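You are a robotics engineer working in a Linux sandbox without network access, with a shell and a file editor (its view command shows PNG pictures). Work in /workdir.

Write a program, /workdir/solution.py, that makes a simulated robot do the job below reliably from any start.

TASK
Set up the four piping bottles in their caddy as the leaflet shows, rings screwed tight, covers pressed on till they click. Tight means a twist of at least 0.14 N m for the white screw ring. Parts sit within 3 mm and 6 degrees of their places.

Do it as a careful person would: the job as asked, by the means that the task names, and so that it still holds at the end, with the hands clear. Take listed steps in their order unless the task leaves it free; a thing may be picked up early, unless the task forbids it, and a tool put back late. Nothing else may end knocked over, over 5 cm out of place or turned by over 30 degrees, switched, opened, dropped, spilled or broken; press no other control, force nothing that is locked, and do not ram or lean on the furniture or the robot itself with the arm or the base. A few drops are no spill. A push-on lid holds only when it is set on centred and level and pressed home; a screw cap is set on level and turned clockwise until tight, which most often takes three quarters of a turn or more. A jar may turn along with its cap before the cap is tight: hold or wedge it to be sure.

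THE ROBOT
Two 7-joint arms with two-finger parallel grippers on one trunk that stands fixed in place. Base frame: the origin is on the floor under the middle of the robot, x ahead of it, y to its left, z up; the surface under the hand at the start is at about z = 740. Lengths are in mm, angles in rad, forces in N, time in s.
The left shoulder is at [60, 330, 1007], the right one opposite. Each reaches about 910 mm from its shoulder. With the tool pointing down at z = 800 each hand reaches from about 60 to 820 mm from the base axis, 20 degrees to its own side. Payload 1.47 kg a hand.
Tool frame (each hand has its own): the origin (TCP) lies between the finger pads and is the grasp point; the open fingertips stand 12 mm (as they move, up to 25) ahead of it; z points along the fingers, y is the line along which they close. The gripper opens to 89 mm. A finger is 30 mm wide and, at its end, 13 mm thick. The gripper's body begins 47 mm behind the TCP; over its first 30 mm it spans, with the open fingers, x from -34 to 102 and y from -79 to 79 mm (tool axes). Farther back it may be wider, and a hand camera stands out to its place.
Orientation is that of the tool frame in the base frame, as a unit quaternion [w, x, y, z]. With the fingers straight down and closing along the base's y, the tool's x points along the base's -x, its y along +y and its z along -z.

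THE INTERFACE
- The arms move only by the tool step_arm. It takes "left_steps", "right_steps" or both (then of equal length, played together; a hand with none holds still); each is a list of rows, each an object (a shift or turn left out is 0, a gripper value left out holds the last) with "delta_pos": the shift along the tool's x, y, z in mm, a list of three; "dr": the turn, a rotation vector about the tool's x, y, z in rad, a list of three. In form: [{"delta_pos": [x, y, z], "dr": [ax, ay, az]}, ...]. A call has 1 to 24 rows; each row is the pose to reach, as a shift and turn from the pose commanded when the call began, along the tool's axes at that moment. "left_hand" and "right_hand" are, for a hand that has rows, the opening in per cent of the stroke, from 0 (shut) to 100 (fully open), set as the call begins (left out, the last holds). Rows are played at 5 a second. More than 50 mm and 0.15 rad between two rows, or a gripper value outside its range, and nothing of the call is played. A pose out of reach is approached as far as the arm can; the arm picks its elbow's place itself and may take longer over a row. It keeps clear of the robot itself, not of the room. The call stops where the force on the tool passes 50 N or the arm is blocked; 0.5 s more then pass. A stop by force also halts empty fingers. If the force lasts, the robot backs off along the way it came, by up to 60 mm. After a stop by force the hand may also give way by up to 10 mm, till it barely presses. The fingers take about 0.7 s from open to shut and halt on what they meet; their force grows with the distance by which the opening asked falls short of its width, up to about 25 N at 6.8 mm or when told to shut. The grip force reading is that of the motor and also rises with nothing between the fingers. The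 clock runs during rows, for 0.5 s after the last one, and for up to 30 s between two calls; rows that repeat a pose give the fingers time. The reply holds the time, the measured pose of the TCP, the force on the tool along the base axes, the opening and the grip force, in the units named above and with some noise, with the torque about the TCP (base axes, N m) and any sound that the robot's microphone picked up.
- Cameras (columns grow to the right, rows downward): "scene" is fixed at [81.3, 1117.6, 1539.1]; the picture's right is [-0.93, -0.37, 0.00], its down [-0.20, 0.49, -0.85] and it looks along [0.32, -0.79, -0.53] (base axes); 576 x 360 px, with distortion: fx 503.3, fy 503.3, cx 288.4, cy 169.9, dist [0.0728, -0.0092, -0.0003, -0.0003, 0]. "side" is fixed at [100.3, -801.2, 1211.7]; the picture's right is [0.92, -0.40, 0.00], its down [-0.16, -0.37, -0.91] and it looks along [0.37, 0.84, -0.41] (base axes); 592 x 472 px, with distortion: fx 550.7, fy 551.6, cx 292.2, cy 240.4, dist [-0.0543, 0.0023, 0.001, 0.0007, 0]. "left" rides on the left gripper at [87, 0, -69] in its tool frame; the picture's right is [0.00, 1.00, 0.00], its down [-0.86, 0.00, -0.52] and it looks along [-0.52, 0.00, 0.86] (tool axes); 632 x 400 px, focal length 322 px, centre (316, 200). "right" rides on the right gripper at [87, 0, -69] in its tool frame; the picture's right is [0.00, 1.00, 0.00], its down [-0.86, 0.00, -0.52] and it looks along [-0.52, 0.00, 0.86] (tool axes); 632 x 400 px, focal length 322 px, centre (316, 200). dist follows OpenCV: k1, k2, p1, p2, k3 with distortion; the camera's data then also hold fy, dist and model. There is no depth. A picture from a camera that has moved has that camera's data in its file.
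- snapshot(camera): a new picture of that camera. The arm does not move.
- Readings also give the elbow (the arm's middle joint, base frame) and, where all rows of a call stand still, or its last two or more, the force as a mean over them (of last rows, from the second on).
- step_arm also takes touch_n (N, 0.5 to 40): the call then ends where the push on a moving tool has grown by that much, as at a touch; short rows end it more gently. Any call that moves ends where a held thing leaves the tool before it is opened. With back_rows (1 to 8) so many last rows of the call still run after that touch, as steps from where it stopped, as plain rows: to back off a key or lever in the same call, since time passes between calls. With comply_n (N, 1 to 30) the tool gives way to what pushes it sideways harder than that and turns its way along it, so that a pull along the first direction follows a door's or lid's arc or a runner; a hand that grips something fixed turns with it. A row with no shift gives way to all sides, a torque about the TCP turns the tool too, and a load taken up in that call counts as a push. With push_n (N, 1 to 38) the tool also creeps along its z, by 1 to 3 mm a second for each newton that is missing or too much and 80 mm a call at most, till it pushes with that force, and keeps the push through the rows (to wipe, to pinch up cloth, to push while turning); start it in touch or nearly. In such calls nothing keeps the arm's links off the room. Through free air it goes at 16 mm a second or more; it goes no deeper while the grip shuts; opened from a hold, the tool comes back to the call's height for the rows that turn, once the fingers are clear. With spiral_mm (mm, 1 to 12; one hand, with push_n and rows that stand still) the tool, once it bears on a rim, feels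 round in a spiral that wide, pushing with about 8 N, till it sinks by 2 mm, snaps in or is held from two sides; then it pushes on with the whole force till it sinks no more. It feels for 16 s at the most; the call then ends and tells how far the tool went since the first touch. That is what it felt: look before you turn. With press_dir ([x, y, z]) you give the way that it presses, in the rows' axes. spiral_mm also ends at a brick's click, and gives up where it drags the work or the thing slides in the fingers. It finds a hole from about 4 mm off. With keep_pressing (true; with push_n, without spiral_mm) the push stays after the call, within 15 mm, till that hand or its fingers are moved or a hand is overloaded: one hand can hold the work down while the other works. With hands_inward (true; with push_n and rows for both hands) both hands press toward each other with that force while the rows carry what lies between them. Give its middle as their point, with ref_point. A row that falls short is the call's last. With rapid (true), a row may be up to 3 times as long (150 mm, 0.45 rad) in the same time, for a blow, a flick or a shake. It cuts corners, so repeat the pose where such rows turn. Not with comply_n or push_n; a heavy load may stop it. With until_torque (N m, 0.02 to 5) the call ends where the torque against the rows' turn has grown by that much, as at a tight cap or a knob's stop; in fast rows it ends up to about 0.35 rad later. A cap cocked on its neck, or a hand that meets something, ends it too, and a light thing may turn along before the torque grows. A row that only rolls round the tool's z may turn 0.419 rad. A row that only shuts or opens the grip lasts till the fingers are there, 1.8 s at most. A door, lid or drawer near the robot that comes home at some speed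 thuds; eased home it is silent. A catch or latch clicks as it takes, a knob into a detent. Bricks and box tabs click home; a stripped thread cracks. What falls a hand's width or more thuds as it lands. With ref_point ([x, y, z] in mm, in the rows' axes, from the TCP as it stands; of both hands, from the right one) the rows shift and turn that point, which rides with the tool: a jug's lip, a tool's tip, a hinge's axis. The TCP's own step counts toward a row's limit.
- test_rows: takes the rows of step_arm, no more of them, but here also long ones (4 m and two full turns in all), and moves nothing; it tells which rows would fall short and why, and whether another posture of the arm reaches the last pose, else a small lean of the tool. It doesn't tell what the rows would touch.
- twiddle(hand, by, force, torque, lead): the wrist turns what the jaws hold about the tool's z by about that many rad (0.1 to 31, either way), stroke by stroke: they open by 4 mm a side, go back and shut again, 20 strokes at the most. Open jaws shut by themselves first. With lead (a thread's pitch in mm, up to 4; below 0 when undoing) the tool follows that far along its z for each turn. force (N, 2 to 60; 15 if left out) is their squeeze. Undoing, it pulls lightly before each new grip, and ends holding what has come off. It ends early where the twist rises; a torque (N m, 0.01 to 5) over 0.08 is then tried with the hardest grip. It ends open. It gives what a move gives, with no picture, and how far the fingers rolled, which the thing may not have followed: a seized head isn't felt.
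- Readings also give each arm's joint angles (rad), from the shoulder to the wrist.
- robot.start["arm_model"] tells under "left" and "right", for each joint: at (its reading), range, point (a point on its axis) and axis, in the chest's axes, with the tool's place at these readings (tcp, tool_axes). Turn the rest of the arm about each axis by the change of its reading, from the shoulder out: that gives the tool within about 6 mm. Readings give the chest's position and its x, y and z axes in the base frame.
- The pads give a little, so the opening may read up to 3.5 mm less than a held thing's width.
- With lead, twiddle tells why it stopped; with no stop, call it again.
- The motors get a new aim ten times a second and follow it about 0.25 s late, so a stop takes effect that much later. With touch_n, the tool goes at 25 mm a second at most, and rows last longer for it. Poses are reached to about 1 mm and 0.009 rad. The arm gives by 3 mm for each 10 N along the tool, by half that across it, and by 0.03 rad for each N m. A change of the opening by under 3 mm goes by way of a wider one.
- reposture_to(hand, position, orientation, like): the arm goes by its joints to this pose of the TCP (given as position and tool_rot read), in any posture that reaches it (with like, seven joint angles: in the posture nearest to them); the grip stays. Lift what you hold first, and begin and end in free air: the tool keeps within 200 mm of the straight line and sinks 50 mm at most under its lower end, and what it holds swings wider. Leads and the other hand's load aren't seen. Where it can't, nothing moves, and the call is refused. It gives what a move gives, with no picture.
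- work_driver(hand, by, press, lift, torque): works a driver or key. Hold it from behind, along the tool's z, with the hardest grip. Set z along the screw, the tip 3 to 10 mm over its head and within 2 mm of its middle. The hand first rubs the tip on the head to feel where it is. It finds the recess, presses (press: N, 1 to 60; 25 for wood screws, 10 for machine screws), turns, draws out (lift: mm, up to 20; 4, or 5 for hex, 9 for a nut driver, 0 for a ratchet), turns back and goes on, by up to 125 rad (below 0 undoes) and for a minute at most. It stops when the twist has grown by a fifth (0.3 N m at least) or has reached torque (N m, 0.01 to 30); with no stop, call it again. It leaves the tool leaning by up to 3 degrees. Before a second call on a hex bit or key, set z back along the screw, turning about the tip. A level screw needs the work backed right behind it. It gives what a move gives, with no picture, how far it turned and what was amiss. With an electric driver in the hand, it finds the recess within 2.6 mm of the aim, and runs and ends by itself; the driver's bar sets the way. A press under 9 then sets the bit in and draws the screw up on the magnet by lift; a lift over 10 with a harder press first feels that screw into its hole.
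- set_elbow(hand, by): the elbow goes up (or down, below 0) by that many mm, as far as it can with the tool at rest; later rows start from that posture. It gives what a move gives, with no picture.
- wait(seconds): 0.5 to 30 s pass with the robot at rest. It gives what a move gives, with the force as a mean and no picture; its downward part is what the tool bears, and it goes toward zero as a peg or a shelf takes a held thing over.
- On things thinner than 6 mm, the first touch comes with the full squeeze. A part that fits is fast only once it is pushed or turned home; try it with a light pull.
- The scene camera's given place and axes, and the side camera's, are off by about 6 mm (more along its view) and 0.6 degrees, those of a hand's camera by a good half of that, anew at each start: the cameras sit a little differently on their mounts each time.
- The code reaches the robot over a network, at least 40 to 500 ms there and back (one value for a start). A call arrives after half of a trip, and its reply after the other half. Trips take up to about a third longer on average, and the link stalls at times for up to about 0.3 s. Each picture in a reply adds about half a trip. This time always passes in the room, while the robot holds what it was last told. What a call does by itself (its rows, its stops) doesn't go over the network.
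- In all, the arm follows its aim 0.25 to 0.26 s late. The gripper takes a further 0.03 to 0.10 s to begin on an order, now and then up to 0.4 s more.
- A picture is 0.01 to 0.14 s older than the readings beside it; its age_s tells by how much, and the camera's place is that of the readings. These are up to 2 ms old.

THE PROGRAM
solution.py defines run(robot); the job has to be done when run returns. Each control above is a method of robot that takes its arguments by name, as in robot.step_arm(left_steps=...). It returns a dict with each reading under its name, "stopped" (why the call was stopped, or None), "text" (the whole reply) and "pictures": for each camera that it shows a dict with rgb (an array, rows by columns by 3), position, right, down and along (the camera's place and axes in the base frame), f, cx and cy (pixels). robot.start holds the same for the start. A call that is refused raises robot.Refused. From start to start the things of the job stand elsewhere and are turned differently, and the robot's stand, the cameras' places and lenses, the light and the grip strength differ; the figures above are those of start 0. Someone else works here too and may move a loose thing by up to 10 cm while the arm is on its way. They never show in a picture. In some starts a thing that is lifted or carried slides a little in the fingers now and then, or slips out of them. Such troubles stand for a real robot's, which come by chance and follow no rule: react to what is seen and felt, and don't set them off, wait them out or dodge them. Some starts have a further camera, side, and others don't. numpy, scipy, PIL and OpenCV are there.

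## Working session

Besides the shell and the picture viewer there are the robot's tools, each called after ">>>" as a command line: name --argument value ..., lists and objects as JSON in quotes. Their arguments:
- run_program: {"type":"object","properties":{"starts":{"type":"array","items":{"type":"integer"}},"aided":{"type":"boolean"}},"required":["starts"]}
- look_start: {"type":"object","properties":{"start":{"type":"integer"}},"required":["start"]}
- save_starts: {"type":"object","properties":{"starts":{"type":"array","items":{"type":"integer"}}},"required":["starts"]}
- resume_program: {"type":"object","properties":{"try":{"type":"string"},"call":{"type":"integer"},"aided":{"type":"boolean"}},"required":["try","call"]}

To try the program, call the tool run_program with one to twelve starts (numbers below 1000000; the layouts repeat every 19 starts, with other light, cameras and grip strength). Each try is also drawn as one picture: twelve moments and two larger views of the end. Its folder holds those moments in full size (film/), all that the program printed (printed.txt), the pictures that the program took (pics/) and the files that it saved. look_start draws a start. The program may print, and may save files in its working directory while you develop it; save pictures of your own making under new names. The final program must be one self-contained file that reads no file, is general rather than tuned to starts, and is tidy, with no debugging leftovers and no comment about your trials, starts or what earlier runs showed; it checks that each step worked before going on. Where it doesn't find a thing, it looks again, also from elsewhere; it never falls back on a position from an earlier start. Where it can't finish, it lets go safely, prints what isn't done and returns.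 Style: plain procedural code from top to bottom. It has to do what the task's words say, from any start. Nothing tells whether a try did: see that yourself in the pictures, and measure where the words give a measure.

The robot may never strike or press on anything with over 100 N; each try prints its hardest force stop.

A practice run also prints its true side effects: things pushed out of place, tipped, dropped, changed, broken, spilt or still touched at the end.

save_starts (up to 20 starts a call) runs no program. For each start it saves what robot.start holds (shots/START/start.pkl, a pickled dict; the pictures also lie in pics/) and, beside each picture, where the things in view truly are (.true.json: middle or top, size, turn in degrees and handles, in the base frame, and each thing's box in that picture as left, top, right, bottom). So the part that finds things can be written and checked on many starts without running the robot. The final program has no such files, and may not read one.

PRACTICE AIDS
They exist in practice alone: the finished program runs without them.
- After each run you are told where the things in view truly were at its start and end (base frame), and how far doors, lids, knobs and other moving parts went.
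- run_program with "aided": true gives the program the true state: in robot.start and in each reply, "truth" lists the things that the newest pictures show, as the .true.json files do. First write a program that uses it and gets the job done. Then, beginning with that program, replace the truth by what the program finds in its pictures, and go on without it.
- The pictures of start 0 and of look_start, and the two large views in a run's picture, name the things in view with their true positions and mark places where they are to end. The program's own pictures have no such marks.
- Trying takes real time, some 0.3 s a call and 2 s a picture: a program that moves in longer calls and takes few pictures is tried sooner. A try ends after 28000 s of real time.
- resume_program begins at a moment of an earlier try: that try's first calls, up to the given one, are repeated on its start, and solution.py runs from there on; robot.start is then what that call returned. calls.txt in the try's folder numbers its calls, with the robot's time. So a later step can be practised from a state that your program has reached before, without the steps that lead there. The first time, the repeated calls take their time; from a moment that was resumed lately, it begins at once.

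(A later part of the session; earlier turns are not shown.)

View /tmp/m1.png

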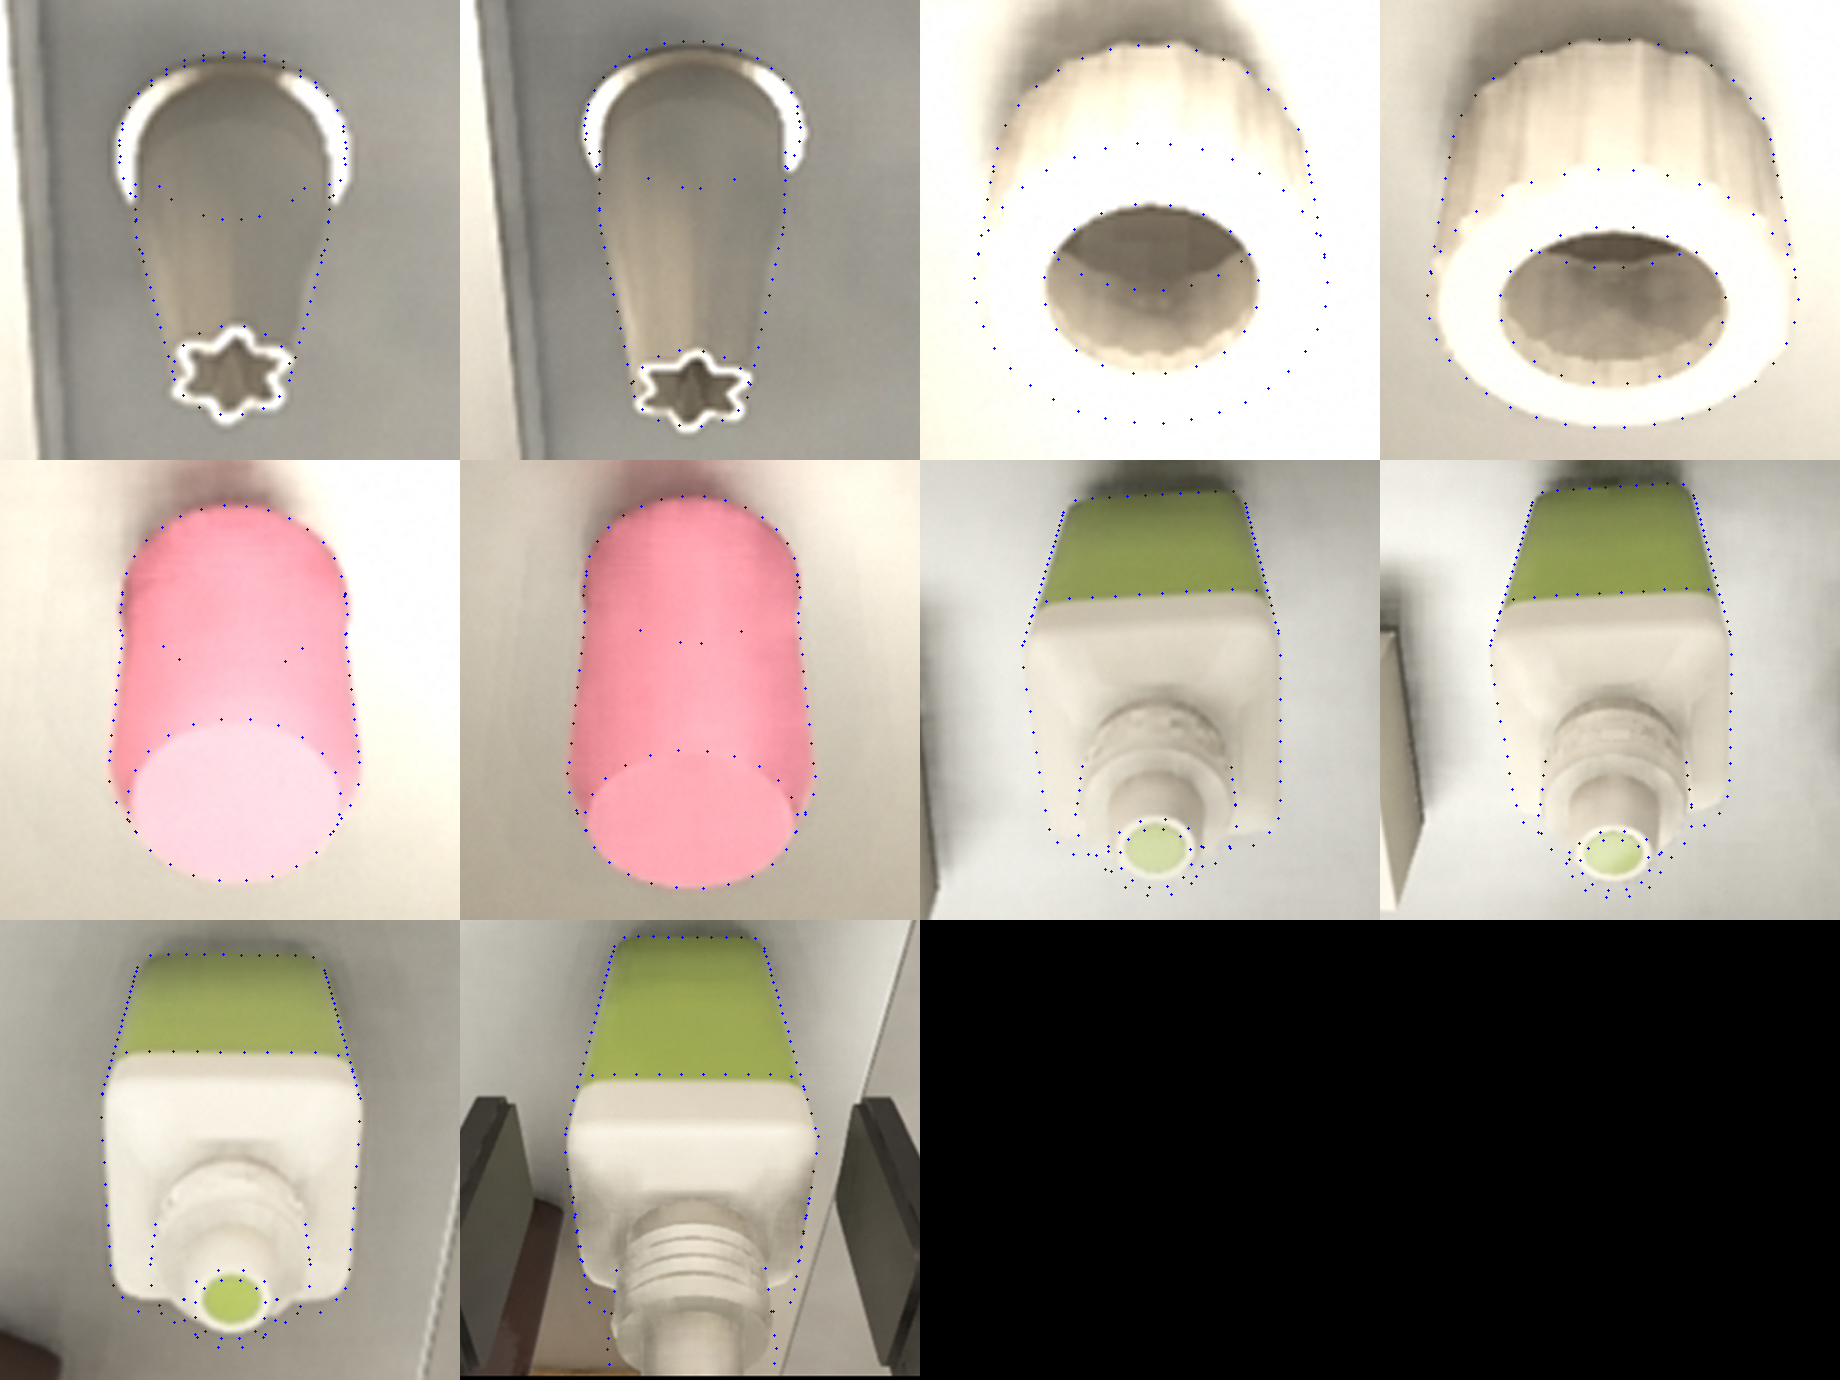

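```bash
cd /workdir; ls; ls dev src runs; cat src/a_head.py; cat src/b_models.py
```

```text
dev
pics
runs
shots
solution.py
src
start0
dev:
base0.py
fit0.py
lib.py
mont.py
runs
tools.py

runs:
002_start0
003_start0
004_start0
005_start0
006_start19
006_start20
006_start21
006_start22
006_start23
006_start24
006_start25
006_start26
006_start27
006_start28
007_start0
008_start0
009_start0
010_start0
011_start0
012_start0
013_start0

src:
a_head.py
b_models.py
"""Sets up four piping bottles in their caddy, in the leaflet's order.

The steps are: each bottle into the pocket of its colour, a nozzle on each
bottle, a ring screwed tight over each nozzle, the cover of the bottle's colour
pressed on till it snaps. Things are found by matching the edges of simple
solid models in the pictures of the two hand cameras.
Lengths are in mm, angles in rad, forces in N.
"""
import functools
import itertools

import cv2
import numpy as np
from scipy import ndimage, optimize, spatial
from scipy.spatial.transform import Rotation

UP = np.array([0.0, 0.0, 1.0])
FLAVOURS = ("toffee", "chocolate", "raspberry", "pistachio")

# A part's frame has its origin in the middle of its foot and z up its axis.
# wall: (height, half width, corner radius); bore: (height, radius);
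# marks: sharp edges round the part, given like the wall's rows.
SHAPES = {
    "bottle": {
        "wall": [(0, 22, 5), (79, 22, 5), (87, 19.5, 5), (87.1, 12.5, 12.5), (106, 12.5, 12.5),
                 (106.1, 7.3, 7.3), (116, 7.0, 7.0)],
        "bore": [(0, 0)],
        "marks": [(0, 22, 5), (66, 22, 5), (116, 7.0, 7.0), (116, 5.3, 5.3)],
        "step": 4.0},
    "nozzle": {
        "wall": [(0, 11, 11), (1, 11, 11), (1.1, 9.5, 9.5), (13, 8.7, 8.7), (32, 4.7, 4.7)],
        "bore": [(0, 8.5), (13, 7.8), (32, 3.5)],
        "marks": [(0, 11, 11), (0, 8.5, 8.5), (32, 4.7, 4.7)],
        "step": 2.0},
    "ring": {
        "wall": [(0, 16.7, 16.7), (18.4, 16.7, 16.7)],
        "bore": [(0, 14.2), (14.5, 14.2), (14.6, 10.2), (18.4, 10.2)],
        "marks": [(0, 16.7, 16.7), (0, 14.2, 14.2), (18.4, 16.7, 16.7), (18.4, 10.2, 10.2)],
        "step": 3.0},
    "cover": {
        "wall": [(0, 12.4, 12.4), (4, 12.4, 12.4), (5, 11.9, 11.9), (29, 11.8, 11.8), (33.3, 9.75, 9.75)],
        "bore": [(0, 10), (30, 10), (30.1, 0)],
        "marks": [(0, 12.4, 12.4), (0, 10, 10), (33.3, 9.75, 9.75)],
        "step": 2.5},
}

# The caddy's frame has its origin in the middle of its foot, x along the row of pockets.
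CADDY_SIZE = (304.0, 76.0, 42.0)
POCKET_X = (-112.8, -37.6, 37.6, 112.8)
POCKET_MOUTH = 50.8
POCKET_FLOOR = 8.0
STRIP_Y, STRIP_SIZE = -31.6, (56.0, 8.8)

world = {"table": 740.0, "caddy": None, "things": [], "mount": {}}


# ---------------------------------------------------------------- geometry

def turn(vector):
    return Rotation.from_rotvec(vector).as_matrix()


def unit(v):
    return v / (np.linalg.norm(v, axis=-1, keepdims=True) + 1e-12)


def wrap(angle, period=2 * np.pi):
    return (angle + period / 2) % period - period / 2


def heading(thing):
    return np.arctan2(thing["R"][1, 0], thing["R"][0, 0])


def height(kind):
    return CADDY_SIZE[2] if kind == "caddy" else SHAPES[kind]["wall"][-1][0]


def point_of(thing, local):
    return thing["p"] + np.asarray(local, float) @ thing["R"].T


def middle(thing):
    return point_of(thing, UP * height(thing["kind"]) / 2)


# ---------------------------------------------------------------- solid models

def girdle(z, half, corner, step):
    """Points and tangents round a square with rounded corners (a circle if corner equals half)."""
    flat = 2 * (half - corner)
    side = flat + np.pi / 2 * corner
    count = max(3, round(side / step))
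    run = (np.arange(count) + 0.5) / count * side
    spin = np.exp(1j * np.clip(run - flat, 0, None) / corner)
    place = half - corner + 1j * (np.minimum(run, flat) - flat / 2) + corner * spin
    quarters = 1j ** np.arange(4)[:, None]
    place, along = (place * quarters).ravel(), (1j * spin * quarters).ravel()
    return (np.column_stack([place.real, place.imag, np.full(len(place), z)]),
            np.column_stack([along.real, along.imag, np.zeros(len(place))]))


def inside(kind, points, inset=0.15):
    """Which points (in the part's frame) lie in its material."""
    wall, bore = np.array(SHAPES[kind]["wall"]).T, np.array(SHAPES[kind]["bore"]).T
    x, y, z = np.abs(points[..., 0]), np.abs(points[..., 1]), points[..., 2]
    half, corner = np.interp(z, wall[0], wall[1]), np.interp(z, wall[0], wall[2])
    out = np.hypot(np.maximum(x - half + corner, 0), np.maximum(y - half + corner, 0)) - corner
    hole = np.interp(z, bore[0], bore[1])
    return ((z > inset) & (z < wall[0, -1] - inset) & (out < -inset)
            & ((hole == 0) | (np.hypot(x, y) > hole + inset)))


@functools.lru_cache(None)
def fixed_edges(kind):
    """A model's edges that don't depend on the view: points, tangents, and whether they are sharp."""
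    if kind == "caddy":
        boxes = [(0, 0, *CADDY_SIZE[:2])]
        for x in POCKET_X:
            boxes += [(x, 0, POCKET_MOUTH, POCKET_MOUTH), (x, STRIP_Y, *STRIP_SIZE)]
        rows = []
        for x, y, length, width in boxes:
            for sign in (-0.5, 0.5):
                rows += [(x + s, y + sign * width, CADDY_SIZE[2], 1, 0, 0)
                         for s in np.linspace(-length / 2, length / 2, 2 + int(length / 7))[1:-1]]
                rows += [(x + sign * length, y + s, CADDY_SIZE[2], 0, 1, 0)
                         for s in np.linspace(-width / 2, width / 2, 4 + int(width / 10))[1:-1]]
        rows = np.array(rows, float)
        return rows[:, :3], rows[:, 3:], np.ones(len(rows), bool)
    shape = SHAPES[kind]
    rows = shape["marks"] + [row for row in shape["wall"] if row not in shape["marks"]]
    rings = [girdle(*row, shape["step"]) for row in rows]
    sharp = [np.full(len(ring[0]), row in shape["marks"]) for row, ring in zip(rows, rings)]
    return np.vstack([r[0] for r in rings]), np.vstack([r[1] for r in rings]), np.concatenate(sharp)


def flank_lines(kind, eye):
    """Points and tangents on the lines along which the view grazes a part's wall."""
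    shape = SHAPES[kind]
    points, tangents = [], []
    for (z0, half0, r0), (z1, half1, r1) in itertools.pairwise(shape["wall"]):
        count = round((z1 - z0) / shape["step"])
        if count == 0 or half0 - r0 != half1 - r1:
            continue
        share = (np.arange(count)[:, None] + 0.5) / count
        for centre in {(sx * (half0 - r0), sy * (half0 - r0)) for sx in (-1, 1) for sy in (-1, 1)}:
            sight = eye[:2] - centre
            cosine = (r0 + (r1 - r0) / (z1 - z0) * (eye[2] - z0)) / (np.hypot(*sight) + 1e-9)
            if abs(cosine) >= 1:
                continue
            for angle in np.arctan2(sight[1], sight[0]) + np.arccos(cosine) * np.array([-1, 1]):
                way = np.array([np.cos(angle), np.sin(angle)])
                low, high = np.append(centre + r0 * way, z0), np.append(centre + r1 * way, z1)
                points.append(low + share * (high - low))
                tangents.append(np.tile(unit(high - low), (count, 1)))
    return points, tangents


def seen_edges(kind, eye):
    """The points and tangents of a model's edges that are seen from eye (all in its frame)."""
    points, tangents, sharp = fixed_edges(kind)
    if kind == "caddy":
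        return points, tangents
    more_points, more_tangents = flank_lines(kind, eye)
    points, tangents = np.vstack([points] + more_points), np.vstack([tangents] + more_tangents)
    sharp = np.append(sharp, np.zeros(len(points) - len(sharp), bool))
    steps = np.append([-4.0, -2.0, -1.0], np.geomspace(0.7, 1.1 * height(kind) + 15, 22))
    hit = inside(kind, points[:, None] + steps[:, None] * unit(eye - points)[:, None])
    keep = ~hit[:, 3:].any(1) & (sharp | ~hit[:, :3].any(1)) & ~inside(kind, points, 0.3)
    return points[keep], tangents[keep]


def tip_length(gap):
    """How far the fingertips stand ahead of the TCP at this opening."""
    return np.interp(gap, [0, 27, 53, 70, 89], [25, 25, 22.5, 19, 12])


def finger_boxes(gap):
    """Boxes (x0, x1, y0, y1, z0, z1 in the tool frame) round the fingers and their links."""
    tip, y = tip_length(gap), gap / 2
    boxes = [(-15, 15, y, y + 7, tip - 40, tip), (-9, 9, y, y + 13, tip - 40, tip - 9),
             (-15, 15, y, y + 19, tip - 55, tip - 38), (-15, 15, y + 3, y + 32, tip - 70, tip - 52)]
    return boxes + [(x0, x1, -y1, -y0, z0, z1) for x0, x1, y0, y1, z0, z1 in boxes]


# ---------------------------------------------------------------- pictures

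def make_view(picture, hand, tcp, tool, gap):
    """A picture with what is needed to measure in it."""
    image = cv2.GaussianBlur(np.asarray(picture["rgb"], np.float32), (0, 0), 0.8)
    dx, dy = (cv2.Sobel(image, cv2.CV_32F, *order) / 8 for order in ((1, 0), (0, 1)))
    twice = np.dstack([(dx * dx - dy * dy).mean(2), 2 * (dx * dy).mean(2)])
    power = np.hypot(twice[..., 0], twice[..., 1])
    floor = max(4.0, 8 * float(np.median(power)))
    axes = Rotation.from_matrix(np.column_stack([picture[k] for k in ("right", "down", "along")]))
    view = {"hand": hand, "image": image, "tcp": tcp, "tool": tool, "gap": gap, "f": picture["f"],
            "centre": np.array([picture["cx"], picture["cy"]]) - 0.5,
            "given": (np.array(picture["position"], float), axes.as_matrix()),
            "edges": twice / (cv2.dilate(power, np.ones((3, 3))) + floor)[..., None]}
    aim_view(view)
    view["clear"] = np.ones(power.shape, np.float32)
    for box in finger_boxes(gap):
        corners = np.array(list(itertools.product(box[:2], box[2:4], box[4:])))
        hull = cv2.convexHull(project(view, tcp + corners @ tool.T).astype(np.int32))
        cv2.fillConvexPoly(view["clear"], hull, 0)
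    view["clear"] = cv2.erode(view["clear"], np.ones((13, 13)), borderValue=0)
    return view


def aim_view(view):
    """Sets the camera's true place from the given one and the measured error of its mount."""
    place, axes = view["given"]
    mount = world["mount"].get(view["hand"], np.zeros(6))
    view["eye"], view["axes"] = place + axes @ mount[:3], axes @ turn(mount[3:])


def project(view, points):
    q = (points - view["eye"]) @ view["axes"]
    return view["centre"] + view["f"] * q[..., :2] / np.maximum(q[..., 2:], 1.0)


def sample(image, pixels):
    """The image's values at the pixels (any shape, last axis column and row); zero outside it."""
    flat = pixels.reshape(-1, 2).astype(np.float32)
    padded = np.pad(flat, ((0, 1024 - len(flat) % 1024), (0, 0))).reshape(-1, 1024, 2)
    values = cv2.remap(image, padded, None, cv2.INTER_LINEAR)
    return values.reshape(-1, *image.shape[2:])[:len(flat)].reshape(pixels.shape[:-1] + image.shape[2:])


def covered(points, eye, others):
    """Which points are hidden from eye by these parts."""
    hidden = np.zeros(len(points), bool)
    rays = points[:, None] + np.arange(2.0, 170.0, 4.0)[:, None] * unit(eye - points)[:, None]
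    for other in others:
        if np.linalg.norm(rays[:, ::5] - middle(other), axis=2).min() < 0.6 * height(other["kind"]) + 25:
            hidden |= inside(other["kind"], (rays - other["p"]) @ other["R"], -1.0).any(1)
    return hidden


def expected_edges(thing, view, others=()):
    """Where a thing's edges should show: base-frame points, pixels, normals, and the share in sight."""
    local, tangents = seen_edges(thing["kind"], (view["eye"] - thing["p"]) @ thing["R"])
    points = point_of(thing, local)
    pixels = project(view, points)
    normals = unit(project(view, points + tangents @ thing["R"].T) - pixels)[:, ::-1] * (1, -1)
    keep = (sample(view["clear"], pixels) > 0.5) | bool(thing.get("held"))
    if len(others) and keep.any():
        keep &= ~covered(points, view["eye"], others)
    return points[keep], pixels[keep], normals[keep], keep.mean()


def edge_fit_at(view, pixels, normals):
    """How well the picture has an edge with that normal at each pixel: 1 at best, about 0 by chance."""
    edges = sample(view["edges"], pixels)
    nx, ny = normals[..., 0], normals[..., 1]
    return edges[..., 0] * (nx * nx - ny * ny) + edges[..., 1] * 2 * nx * ny


def match(thing, view, others=()):
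    """How well a thing's model matches one picture, or None if it is mostly out of sight."""
    _, pixels, normals, share = expected_edges(thing, view, others)
    if share < (0.3 if thing["kind"] == "caddy" else 0.6):
        return None
    near = pixels + np.array([-0.7, 0.0, 0.7])[:, None, None] * normals
    return float(edge_fit_at(view, near, normals).max(0).mean())


def nearest_edges(view, pixels, normals, reach):
    """The offset along each normal to the most likely edge, and that edge's weight."""
    offsets = np.arange(-reach - 0.5, reach + 0.6, 0.5)
    line = pixels[:, None] + offsets[:, None] * normals[:, None]
    strength = edge_fit_at(view, line, normals[:, None])
    step = 0.7 * normals[:, None]
    slope = np.linalg.norm(sample(view["image"], line + step) - sample(view["image"], line - step), axis=2)
    peak = (slope[:, 1:-1] >= slope[:, :-2]) & (slope[:, 1:-1] > slope[:, 2:])
    merit = peak * np.maximum(strength[:, 1:-1], 0) * slope[:, 1:-1] ** 0.3
    merit *= np.exp(-0.5 * (offsets[1:-1] / reach) ** 2)
    rows, best = np.arange(len(pixels)), merit.argmax(1) + 1
    before, top, after = (slope[rows, best + k] for k in (-1, 0, 1))
    fine = np.clip(0.5 * (before - after) / (before - 2 * top + after - 1e-6), -0.5, 0.5)
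    return offsets[best] + 0.5 * fine, np.maximum(strength[rows, best], 0) * (merit.max(1) > 0)


def fit(thing, views, spread, reaches=(4, 3, 2, 1.5), others=(), mounts=False):
    """The thing, moved to where its edges match the views best.

    spread tells how far it may be off, as shifts along and turns about the base axes (six
    figures, or a covariance). With mounts, the errors of the cameras' mounts are fitted too.
    """
    thing = dict(thing)
    spread = np.array(spread, float)
    stiffness = np.zeros((18, 18))
    stiffness[:6, :6] = np.linalg.inv((np.diag(spread ** 2) if spread.ndim == 1 else spread) + 1e-9 * np.eye(6))
    stiffness[6:, 6:] = np.diag(np.tile([3.0] * 3 + [0.012] * 3, 2) ** -2.0) * (1 if mounts else 1e12)
    state = np.zeros(18)
    if mounts:
        state[6:] = np.concatenate([world["mount"].get(hand, np.zeros(6)) for hand in ("left", "right")])
    for reach in reaches:
        rows, offsets, weights = [np.zeros((0, 18))], [[]], [[]]
        for view in views:
            points, pixels, normals, _ = expected_edges(thing, view, others)
            if len(points) < 8:
                continue
            offset, weight = nearest_edges(view, pixels, normals, reach)
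            q = (points - view["eye"]) @ view["axes"]
            grad = np.column_stack([normals, -(normals * q[:, :2]).sum(1) / q[:, 2]]) * view["f"] / q[:, 2:]
            row = np.zeros((len(q), 18))
            row[:, :3] = grad @ view["axes"].T
            row[:, 3:6] = np.cross(points - middle(thing), row[:, :3])
            first = 6 if view["hand"] == "left" else 12
            row[:, first:first + 6] = -np.hstack([grad, np.cross(q, grad)])
            rows.append(row), offsets.append(offset), weights.append(weight)
        rows, offsets, weights = np.vstack(rows), np.concatenate(offsets), np.concatenate(weights)
        change = np.zeros(18)
        for width in np.geomspace(reach, 0.3 * reach, 6):
            trust = 0.5 * weights / (1 + ((offsets - rows @ change) / width) ** 2)
            change = np.linalg.solve(stiffness + (rows.T * trust) @ rows,
                                     (rows.T * trust) @ offsets - stiffness @ state)
        state += change
        centre = middle(thing) + change[:3]
        thing["R"] = turn(change[3:6]) @ thing["R"]
        thing["p"] = centre - thing["R"][:, 2] * height(thing["kind"]) / 2
        if mounts:
            world["mount"] = {"left": state[6:12].copy(), "right": state[12:].copy()}
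            for view in views:
                aim_view(view)
    return thing
```

```bash
cd /workdir; cat dev/base0.py; cat dev/lib.py; cat dev/tools.py; cat dev/mont.py
```

```text
import numpy as np, cv2, time, pickle
from scipy.spatial.transform import Rotation as Rot
np.set_printoptions(precision=2,suppress=True,linewidth=200)
S={'cmd':{},'n':0}
LOG=open('log.txt','w')
def log(*a):
    print(*a,file=LOG,flush=True)
def upd(r):
    S['r']=r
    return r
def pose(h):
    r=S['r']; q=r[h+'_tool_rot']
    return np.array(r[h+'_position'],float), Rot.from_quat([q[1],q[2],q[3],q[0]]).as_matrix()
DOWN=np.array([[-1,0,0],[0,1,0],[0,0,-1.]])
def Rz(a): return Rot.from_rotvec([0,0,a]).as_matrix()
def Ry(a): return Rot.from_rotvec([0,a,0]).as_matrix()
def Rx(a): return Rot.from_rotvec([a,0,0]).as_matrix()
def sync(h): S['cmd'][h]=pose(h)
def init(robot):
    upd(robot.start)
    if 'left_position' not in robot.start: upd(robot.wait(seconds=0.5))
    for h in('left','right'): sync(h)
def move(robot,h,p,R=None,step=40,rstep=0.13,grip=None,hold=0,**kw):
    while True:
        p0,R0=S['cmd'][h]
        if R is None: R=R0
        d=R0.T@(np.array(p,float)-p0); w=Rot.from_matrix(R0.T@R).as_rotvec()
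        n=max(1,int(np.ceil(max(np.linalg.norm(d)/step,np.linalg.norm(w)/rstep))))
        m=min(n,24-hold)
        rows=[{'delta_pos':list(map(float,d*(i+1)/n)),'dr':list(map(float,w*(i+1)/n))} for i in range(m)]
        rows+=[rows[-1]]*hold
        a={h+'_steps':rows}
        if grip is not None: a[h+'_hand']=grip
        r=upd(robot.step_arm(**a,**kw))
        S['cmd'][h]=(p0+R0@d*m/n,R0@Rot.from_rotvec(w*m/n).as_matrix())
        if r['stopped'] or 'push_n' in kw: sync(h)
        if n<=m or r['stopped']: return r
def err(h):
    p,R=pose(h); p0,R0=S['cmd'][h]
    return p-p0, Rot.from_matrix(R@R0.T).as_rotvec()*1000
def extra(r):
    return [l.replace("; the commanded pose now lies on the row's line, as far along as the tool got",'').replace('the force on the tool changed by as much as was asked','TOUCH') for l in r['text'].split('\n') if not l.startswith(('left_','right_','chest','clock','left joints','right joints'))]
def state(h,tag=''):
    r=S['r']
    log(tag,r['clock'],'stop',(r['stopped'] or '')[:0],'p',pose(h)[0],'F',r[h+'_ft_force'],'T',r[h+'_wrist_torque'],'gap',r[h+'_finger_gap'],r[h+'_gripper_force'],extra(r))
def snap(robot,c,name=None):
    r=robot.snapshot(camera=c)
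    S['n']+=1
    d=dict(r['pictures'][c]); d['truth']=r.get('truth'); d['read']={k:v for k,v in S['r'].items() if k not in('pictures','truth','arm_model')}; d['cam']=c
    pickle.dump(d,open('s%03d_%s_%s.pkl'%(S['n'],c,name or ''),'wb'))
    return d
def look_R(yaw,pitch):
    # camera axis at 'pitch' rad from straight down, heading yaw
    return Rz(yaw)@Ry(0.5434-pitch)@DOWN
def look_at(robot,h,pt,dist,yaw,pitch,name=None):
    R=look_R(yaw,pitch)
    al=R@np.array([-0.517,0,0.856])
    c=np.array(pt,float)-al*dist
    p=c-R@np.array([87,0,-69.])
    move(robot,h,p,R,hold=1); state(h,name)
    return snap(robot,h,name)
def settle(robot,h,p,R,tol=0.7):
    for i in range(6):
        e=np.array(p,float)-pose(h)[0]
        if np.linalg.norm(e[:2])<tol and abs(e[2])<1.5: break
        move(robot,h,S['cmd'][h][0]+e*0.8,R)
def grip(robot,h,g,**kw):
    p,R=S['cmd'][h]; move(robot,h,p,R,grip=g,hold=4,**kw); state(h,'grip')
def tr(name,near=None):
    for t in S['r']['truth']:
        if name in t['name'] and (near is None or np.hypot(*(np.array(t['centre'][:2])-near[:2]))<40): log('   TRUE',t['name'],t['centre'],t['yaw'],t['tilt'],t['foot_top_z'])
def rel(robot,h,d,**kw):
    p,R=S['cmd'][h]; return move(robot,h,p+np.array(d,float),R,**kw)
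import glob,pickle,json,os,sys,time
for f in sorted(glob.glob('/workdir/src/[a-y]_*.py')): exec(compile(open(f).read(),f,'exec'))
np.set_printoptions(precision=2,suppress=True,linewidth=200)
sys.path.insert(0,'/workdir/dev')
from mont import mont
from tools import truth
def qR(q): return Rotation.from_quat([q[1],q[2],q[3],q[0]]).as_matrix()
def loadv(f):
    d=pickle.load(open(f,'rb')); h=d['cam']; r=d['read']
    v=make_view(d,h,np.array(r[h+'_position'],float),qR(r[h+'_tool_rot']),r[h+'_finger_gap']); v['rgb']=d['rgb']; v['file']=f; v['truth']=d.get('truth'); v['raw']=d
    return v
def loadvs(pat): return [loadv(f) for f in sorted(glob.glob('/workdir/runs/'+pat))]
def T(kind,x,y,z,yaw=0,**k): return dict(kind=kind,p=np.array([x,y,z],float),R=turn([0,0,np.radians(yaw)]),**k)
def overlay(v,things,sc=4,box=None,others=(),size=None):
    px=np.vstack([expected_edges(t,v,others)[1] for t in things]+[np.zeros((0,2))])
    if box is None:
        c=project(v,middle(things[0])) if len(px)==0 else (px.min(0)+px.max(0))/2
        hw=int(max(20,0 if len(px)==0 else np.ptp(px,axis=0).max()/2+10)); box=(int(c[0])-hw,int(c[1])-hw,2*hw,2*hw)
    if size: sc=size/box[2]
    M=np.array([[sc,0,-box[0]*sc],[0,sc,-box[1]*sc]],float)
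    im=cv2.warpAffine(np.ascontiguousarray(v['rgb'][...,::-1]),M,(int(box[2]*sc),int(box[3]*sc)),flags=cv2.INTER_CUBIC)
    for p in px: cv2.circle(im,tuple(np.round((p-box[:2])*sc).astype(int).tolist()),1,(255,0,0),-1)
    return im
def label(im,s,y=12): cv2.putText(im,s,(2,y),0,0.4,(0,0,255),1); return im
import numpy as np, cv2, pickle, glob, json, os
from scipy.spatial.transform import Rotation as Rot
np.set_printoptions(precision=2,suppress=True,linewidth=200)
def loadrun(d,pat='s*.pkl'):
    return [pickle.load(open(f,'rb')) for f in sorted(glob.glob(d+'/'+pat))]
def proj(v,P):
    A=np.array([v['right'],v['down'],v['along']]); q=(np.asarray(P,float)-v['position'])@A.T
    return np.stack([v['cx']+v['f']*q[...,0]/q[...,2],v['cy']+v['f']*q[...,1]/q[...,2]],-1)
def truth(s):
    th={}
    for f in glob.glob(f'/workdir/shots/{s%19}/pics/*.true.json'):
        for t in json.load(open(f))['things']: th[(t['name'],tuple(t['centre']))]=t
    return list(th.values())
def rect(v,o,a,b,ra,rb,s,grid=10):
    """picture on the plane o + a*u + b*w; u to the right, w upward"""
    U,W=np.meshgrid(np.arange(ra[0],ra[1],1/s),np.arange(rb[1],rb[0],-1/s))
    P=np.array(o,float)+U[...,None]*np.array(a,float)+W[...,None]*np.array(b,float)
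    uv=proj(v,P).astype(np.float32)-0.5
    im=cv2.remap(v['rgb'],uv[...,0],uv[...,1],cv2.INTER_CUBIC)[...,::-1].copy()
    if grid:
        ov=im.copy()
        for u in range(int(np.ceil(ra[0]/grid))*grid,int(ra[1]),grid):
            x=int(round((u-ra[0])*s)); cv2.line(ov,(x,0),(x,im.shape[0]),(255,0,0),1); cv2.putText(im,str(u),(x,10),0,0.35,(0,0,255),1); cv2.putText(ov,str(u),(x,10),0,0.35,(0,0,255),1)
        for w in range(int(np.ceil(rb[0]/grid))*grid,int(rb[1]),grid):
            y=int(round((rb[1]-w)*s)); cv2.line(ov,(0,y),(im.shape[1],y),(255,0,0),1); cv2.putText(im,str(w),(0,y),0,0.35,(0,0,255),1); cv2.putText(ov,str(w),(0,y),0,0.35,(0,0,255),1)
        im=cv2.addWeighted(im,0.7,ov,0.3,0)
    return im
import sys,pickle,cv2,numpy as np,glob,os
def load(f):
    if f.endswith('.pkl'): return cv2.cvtColor(pickle.load(open(f,'rb'))['rgb'],cv2.COLOR_RGB2BGR)
    return cv2.imread(f)
def mont(ims,cols,out='/tmp/m1.png'):
    H=max(i.shape[0] for i in ims); W=max(i.shape[1] for i in ims)
    ims=[cv2.copyMakeBorder(i,0,H-i.shape[0],0,W-i.shape[1],0) for i in ims]
    while len(ims)%cols: ims.append(ims[0]*0)
    cv2.imwrite(out,np.vstack([np.hstack(ims[i:i+cols]) for i in range(0,len(ims),cols)]))
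if __name__=='__main__':
    cols=int(sys.argv[1]); sc=float(sys.argv[2]); crop=sys.argv[3]
    ims=[]
    for f in sys.argv[4:]:
        im=load(f)
        if crop!='-':
            x0,y0,x1,y1=map(int,crop.split(',')); im=im[y0:y1,x0:x1]
        im=cv2.resize(im,None,fx=sc,fy=sc,interpolation=cv2.INTER_CUBIC if sc>1 else cv2.INTER_AREA)
        cv2.putText(im,os.path.basename(f)[:-4],(4,14),0,0.5,(0,0,255),1); ims.append(im)
    mont(ims,cols)
```

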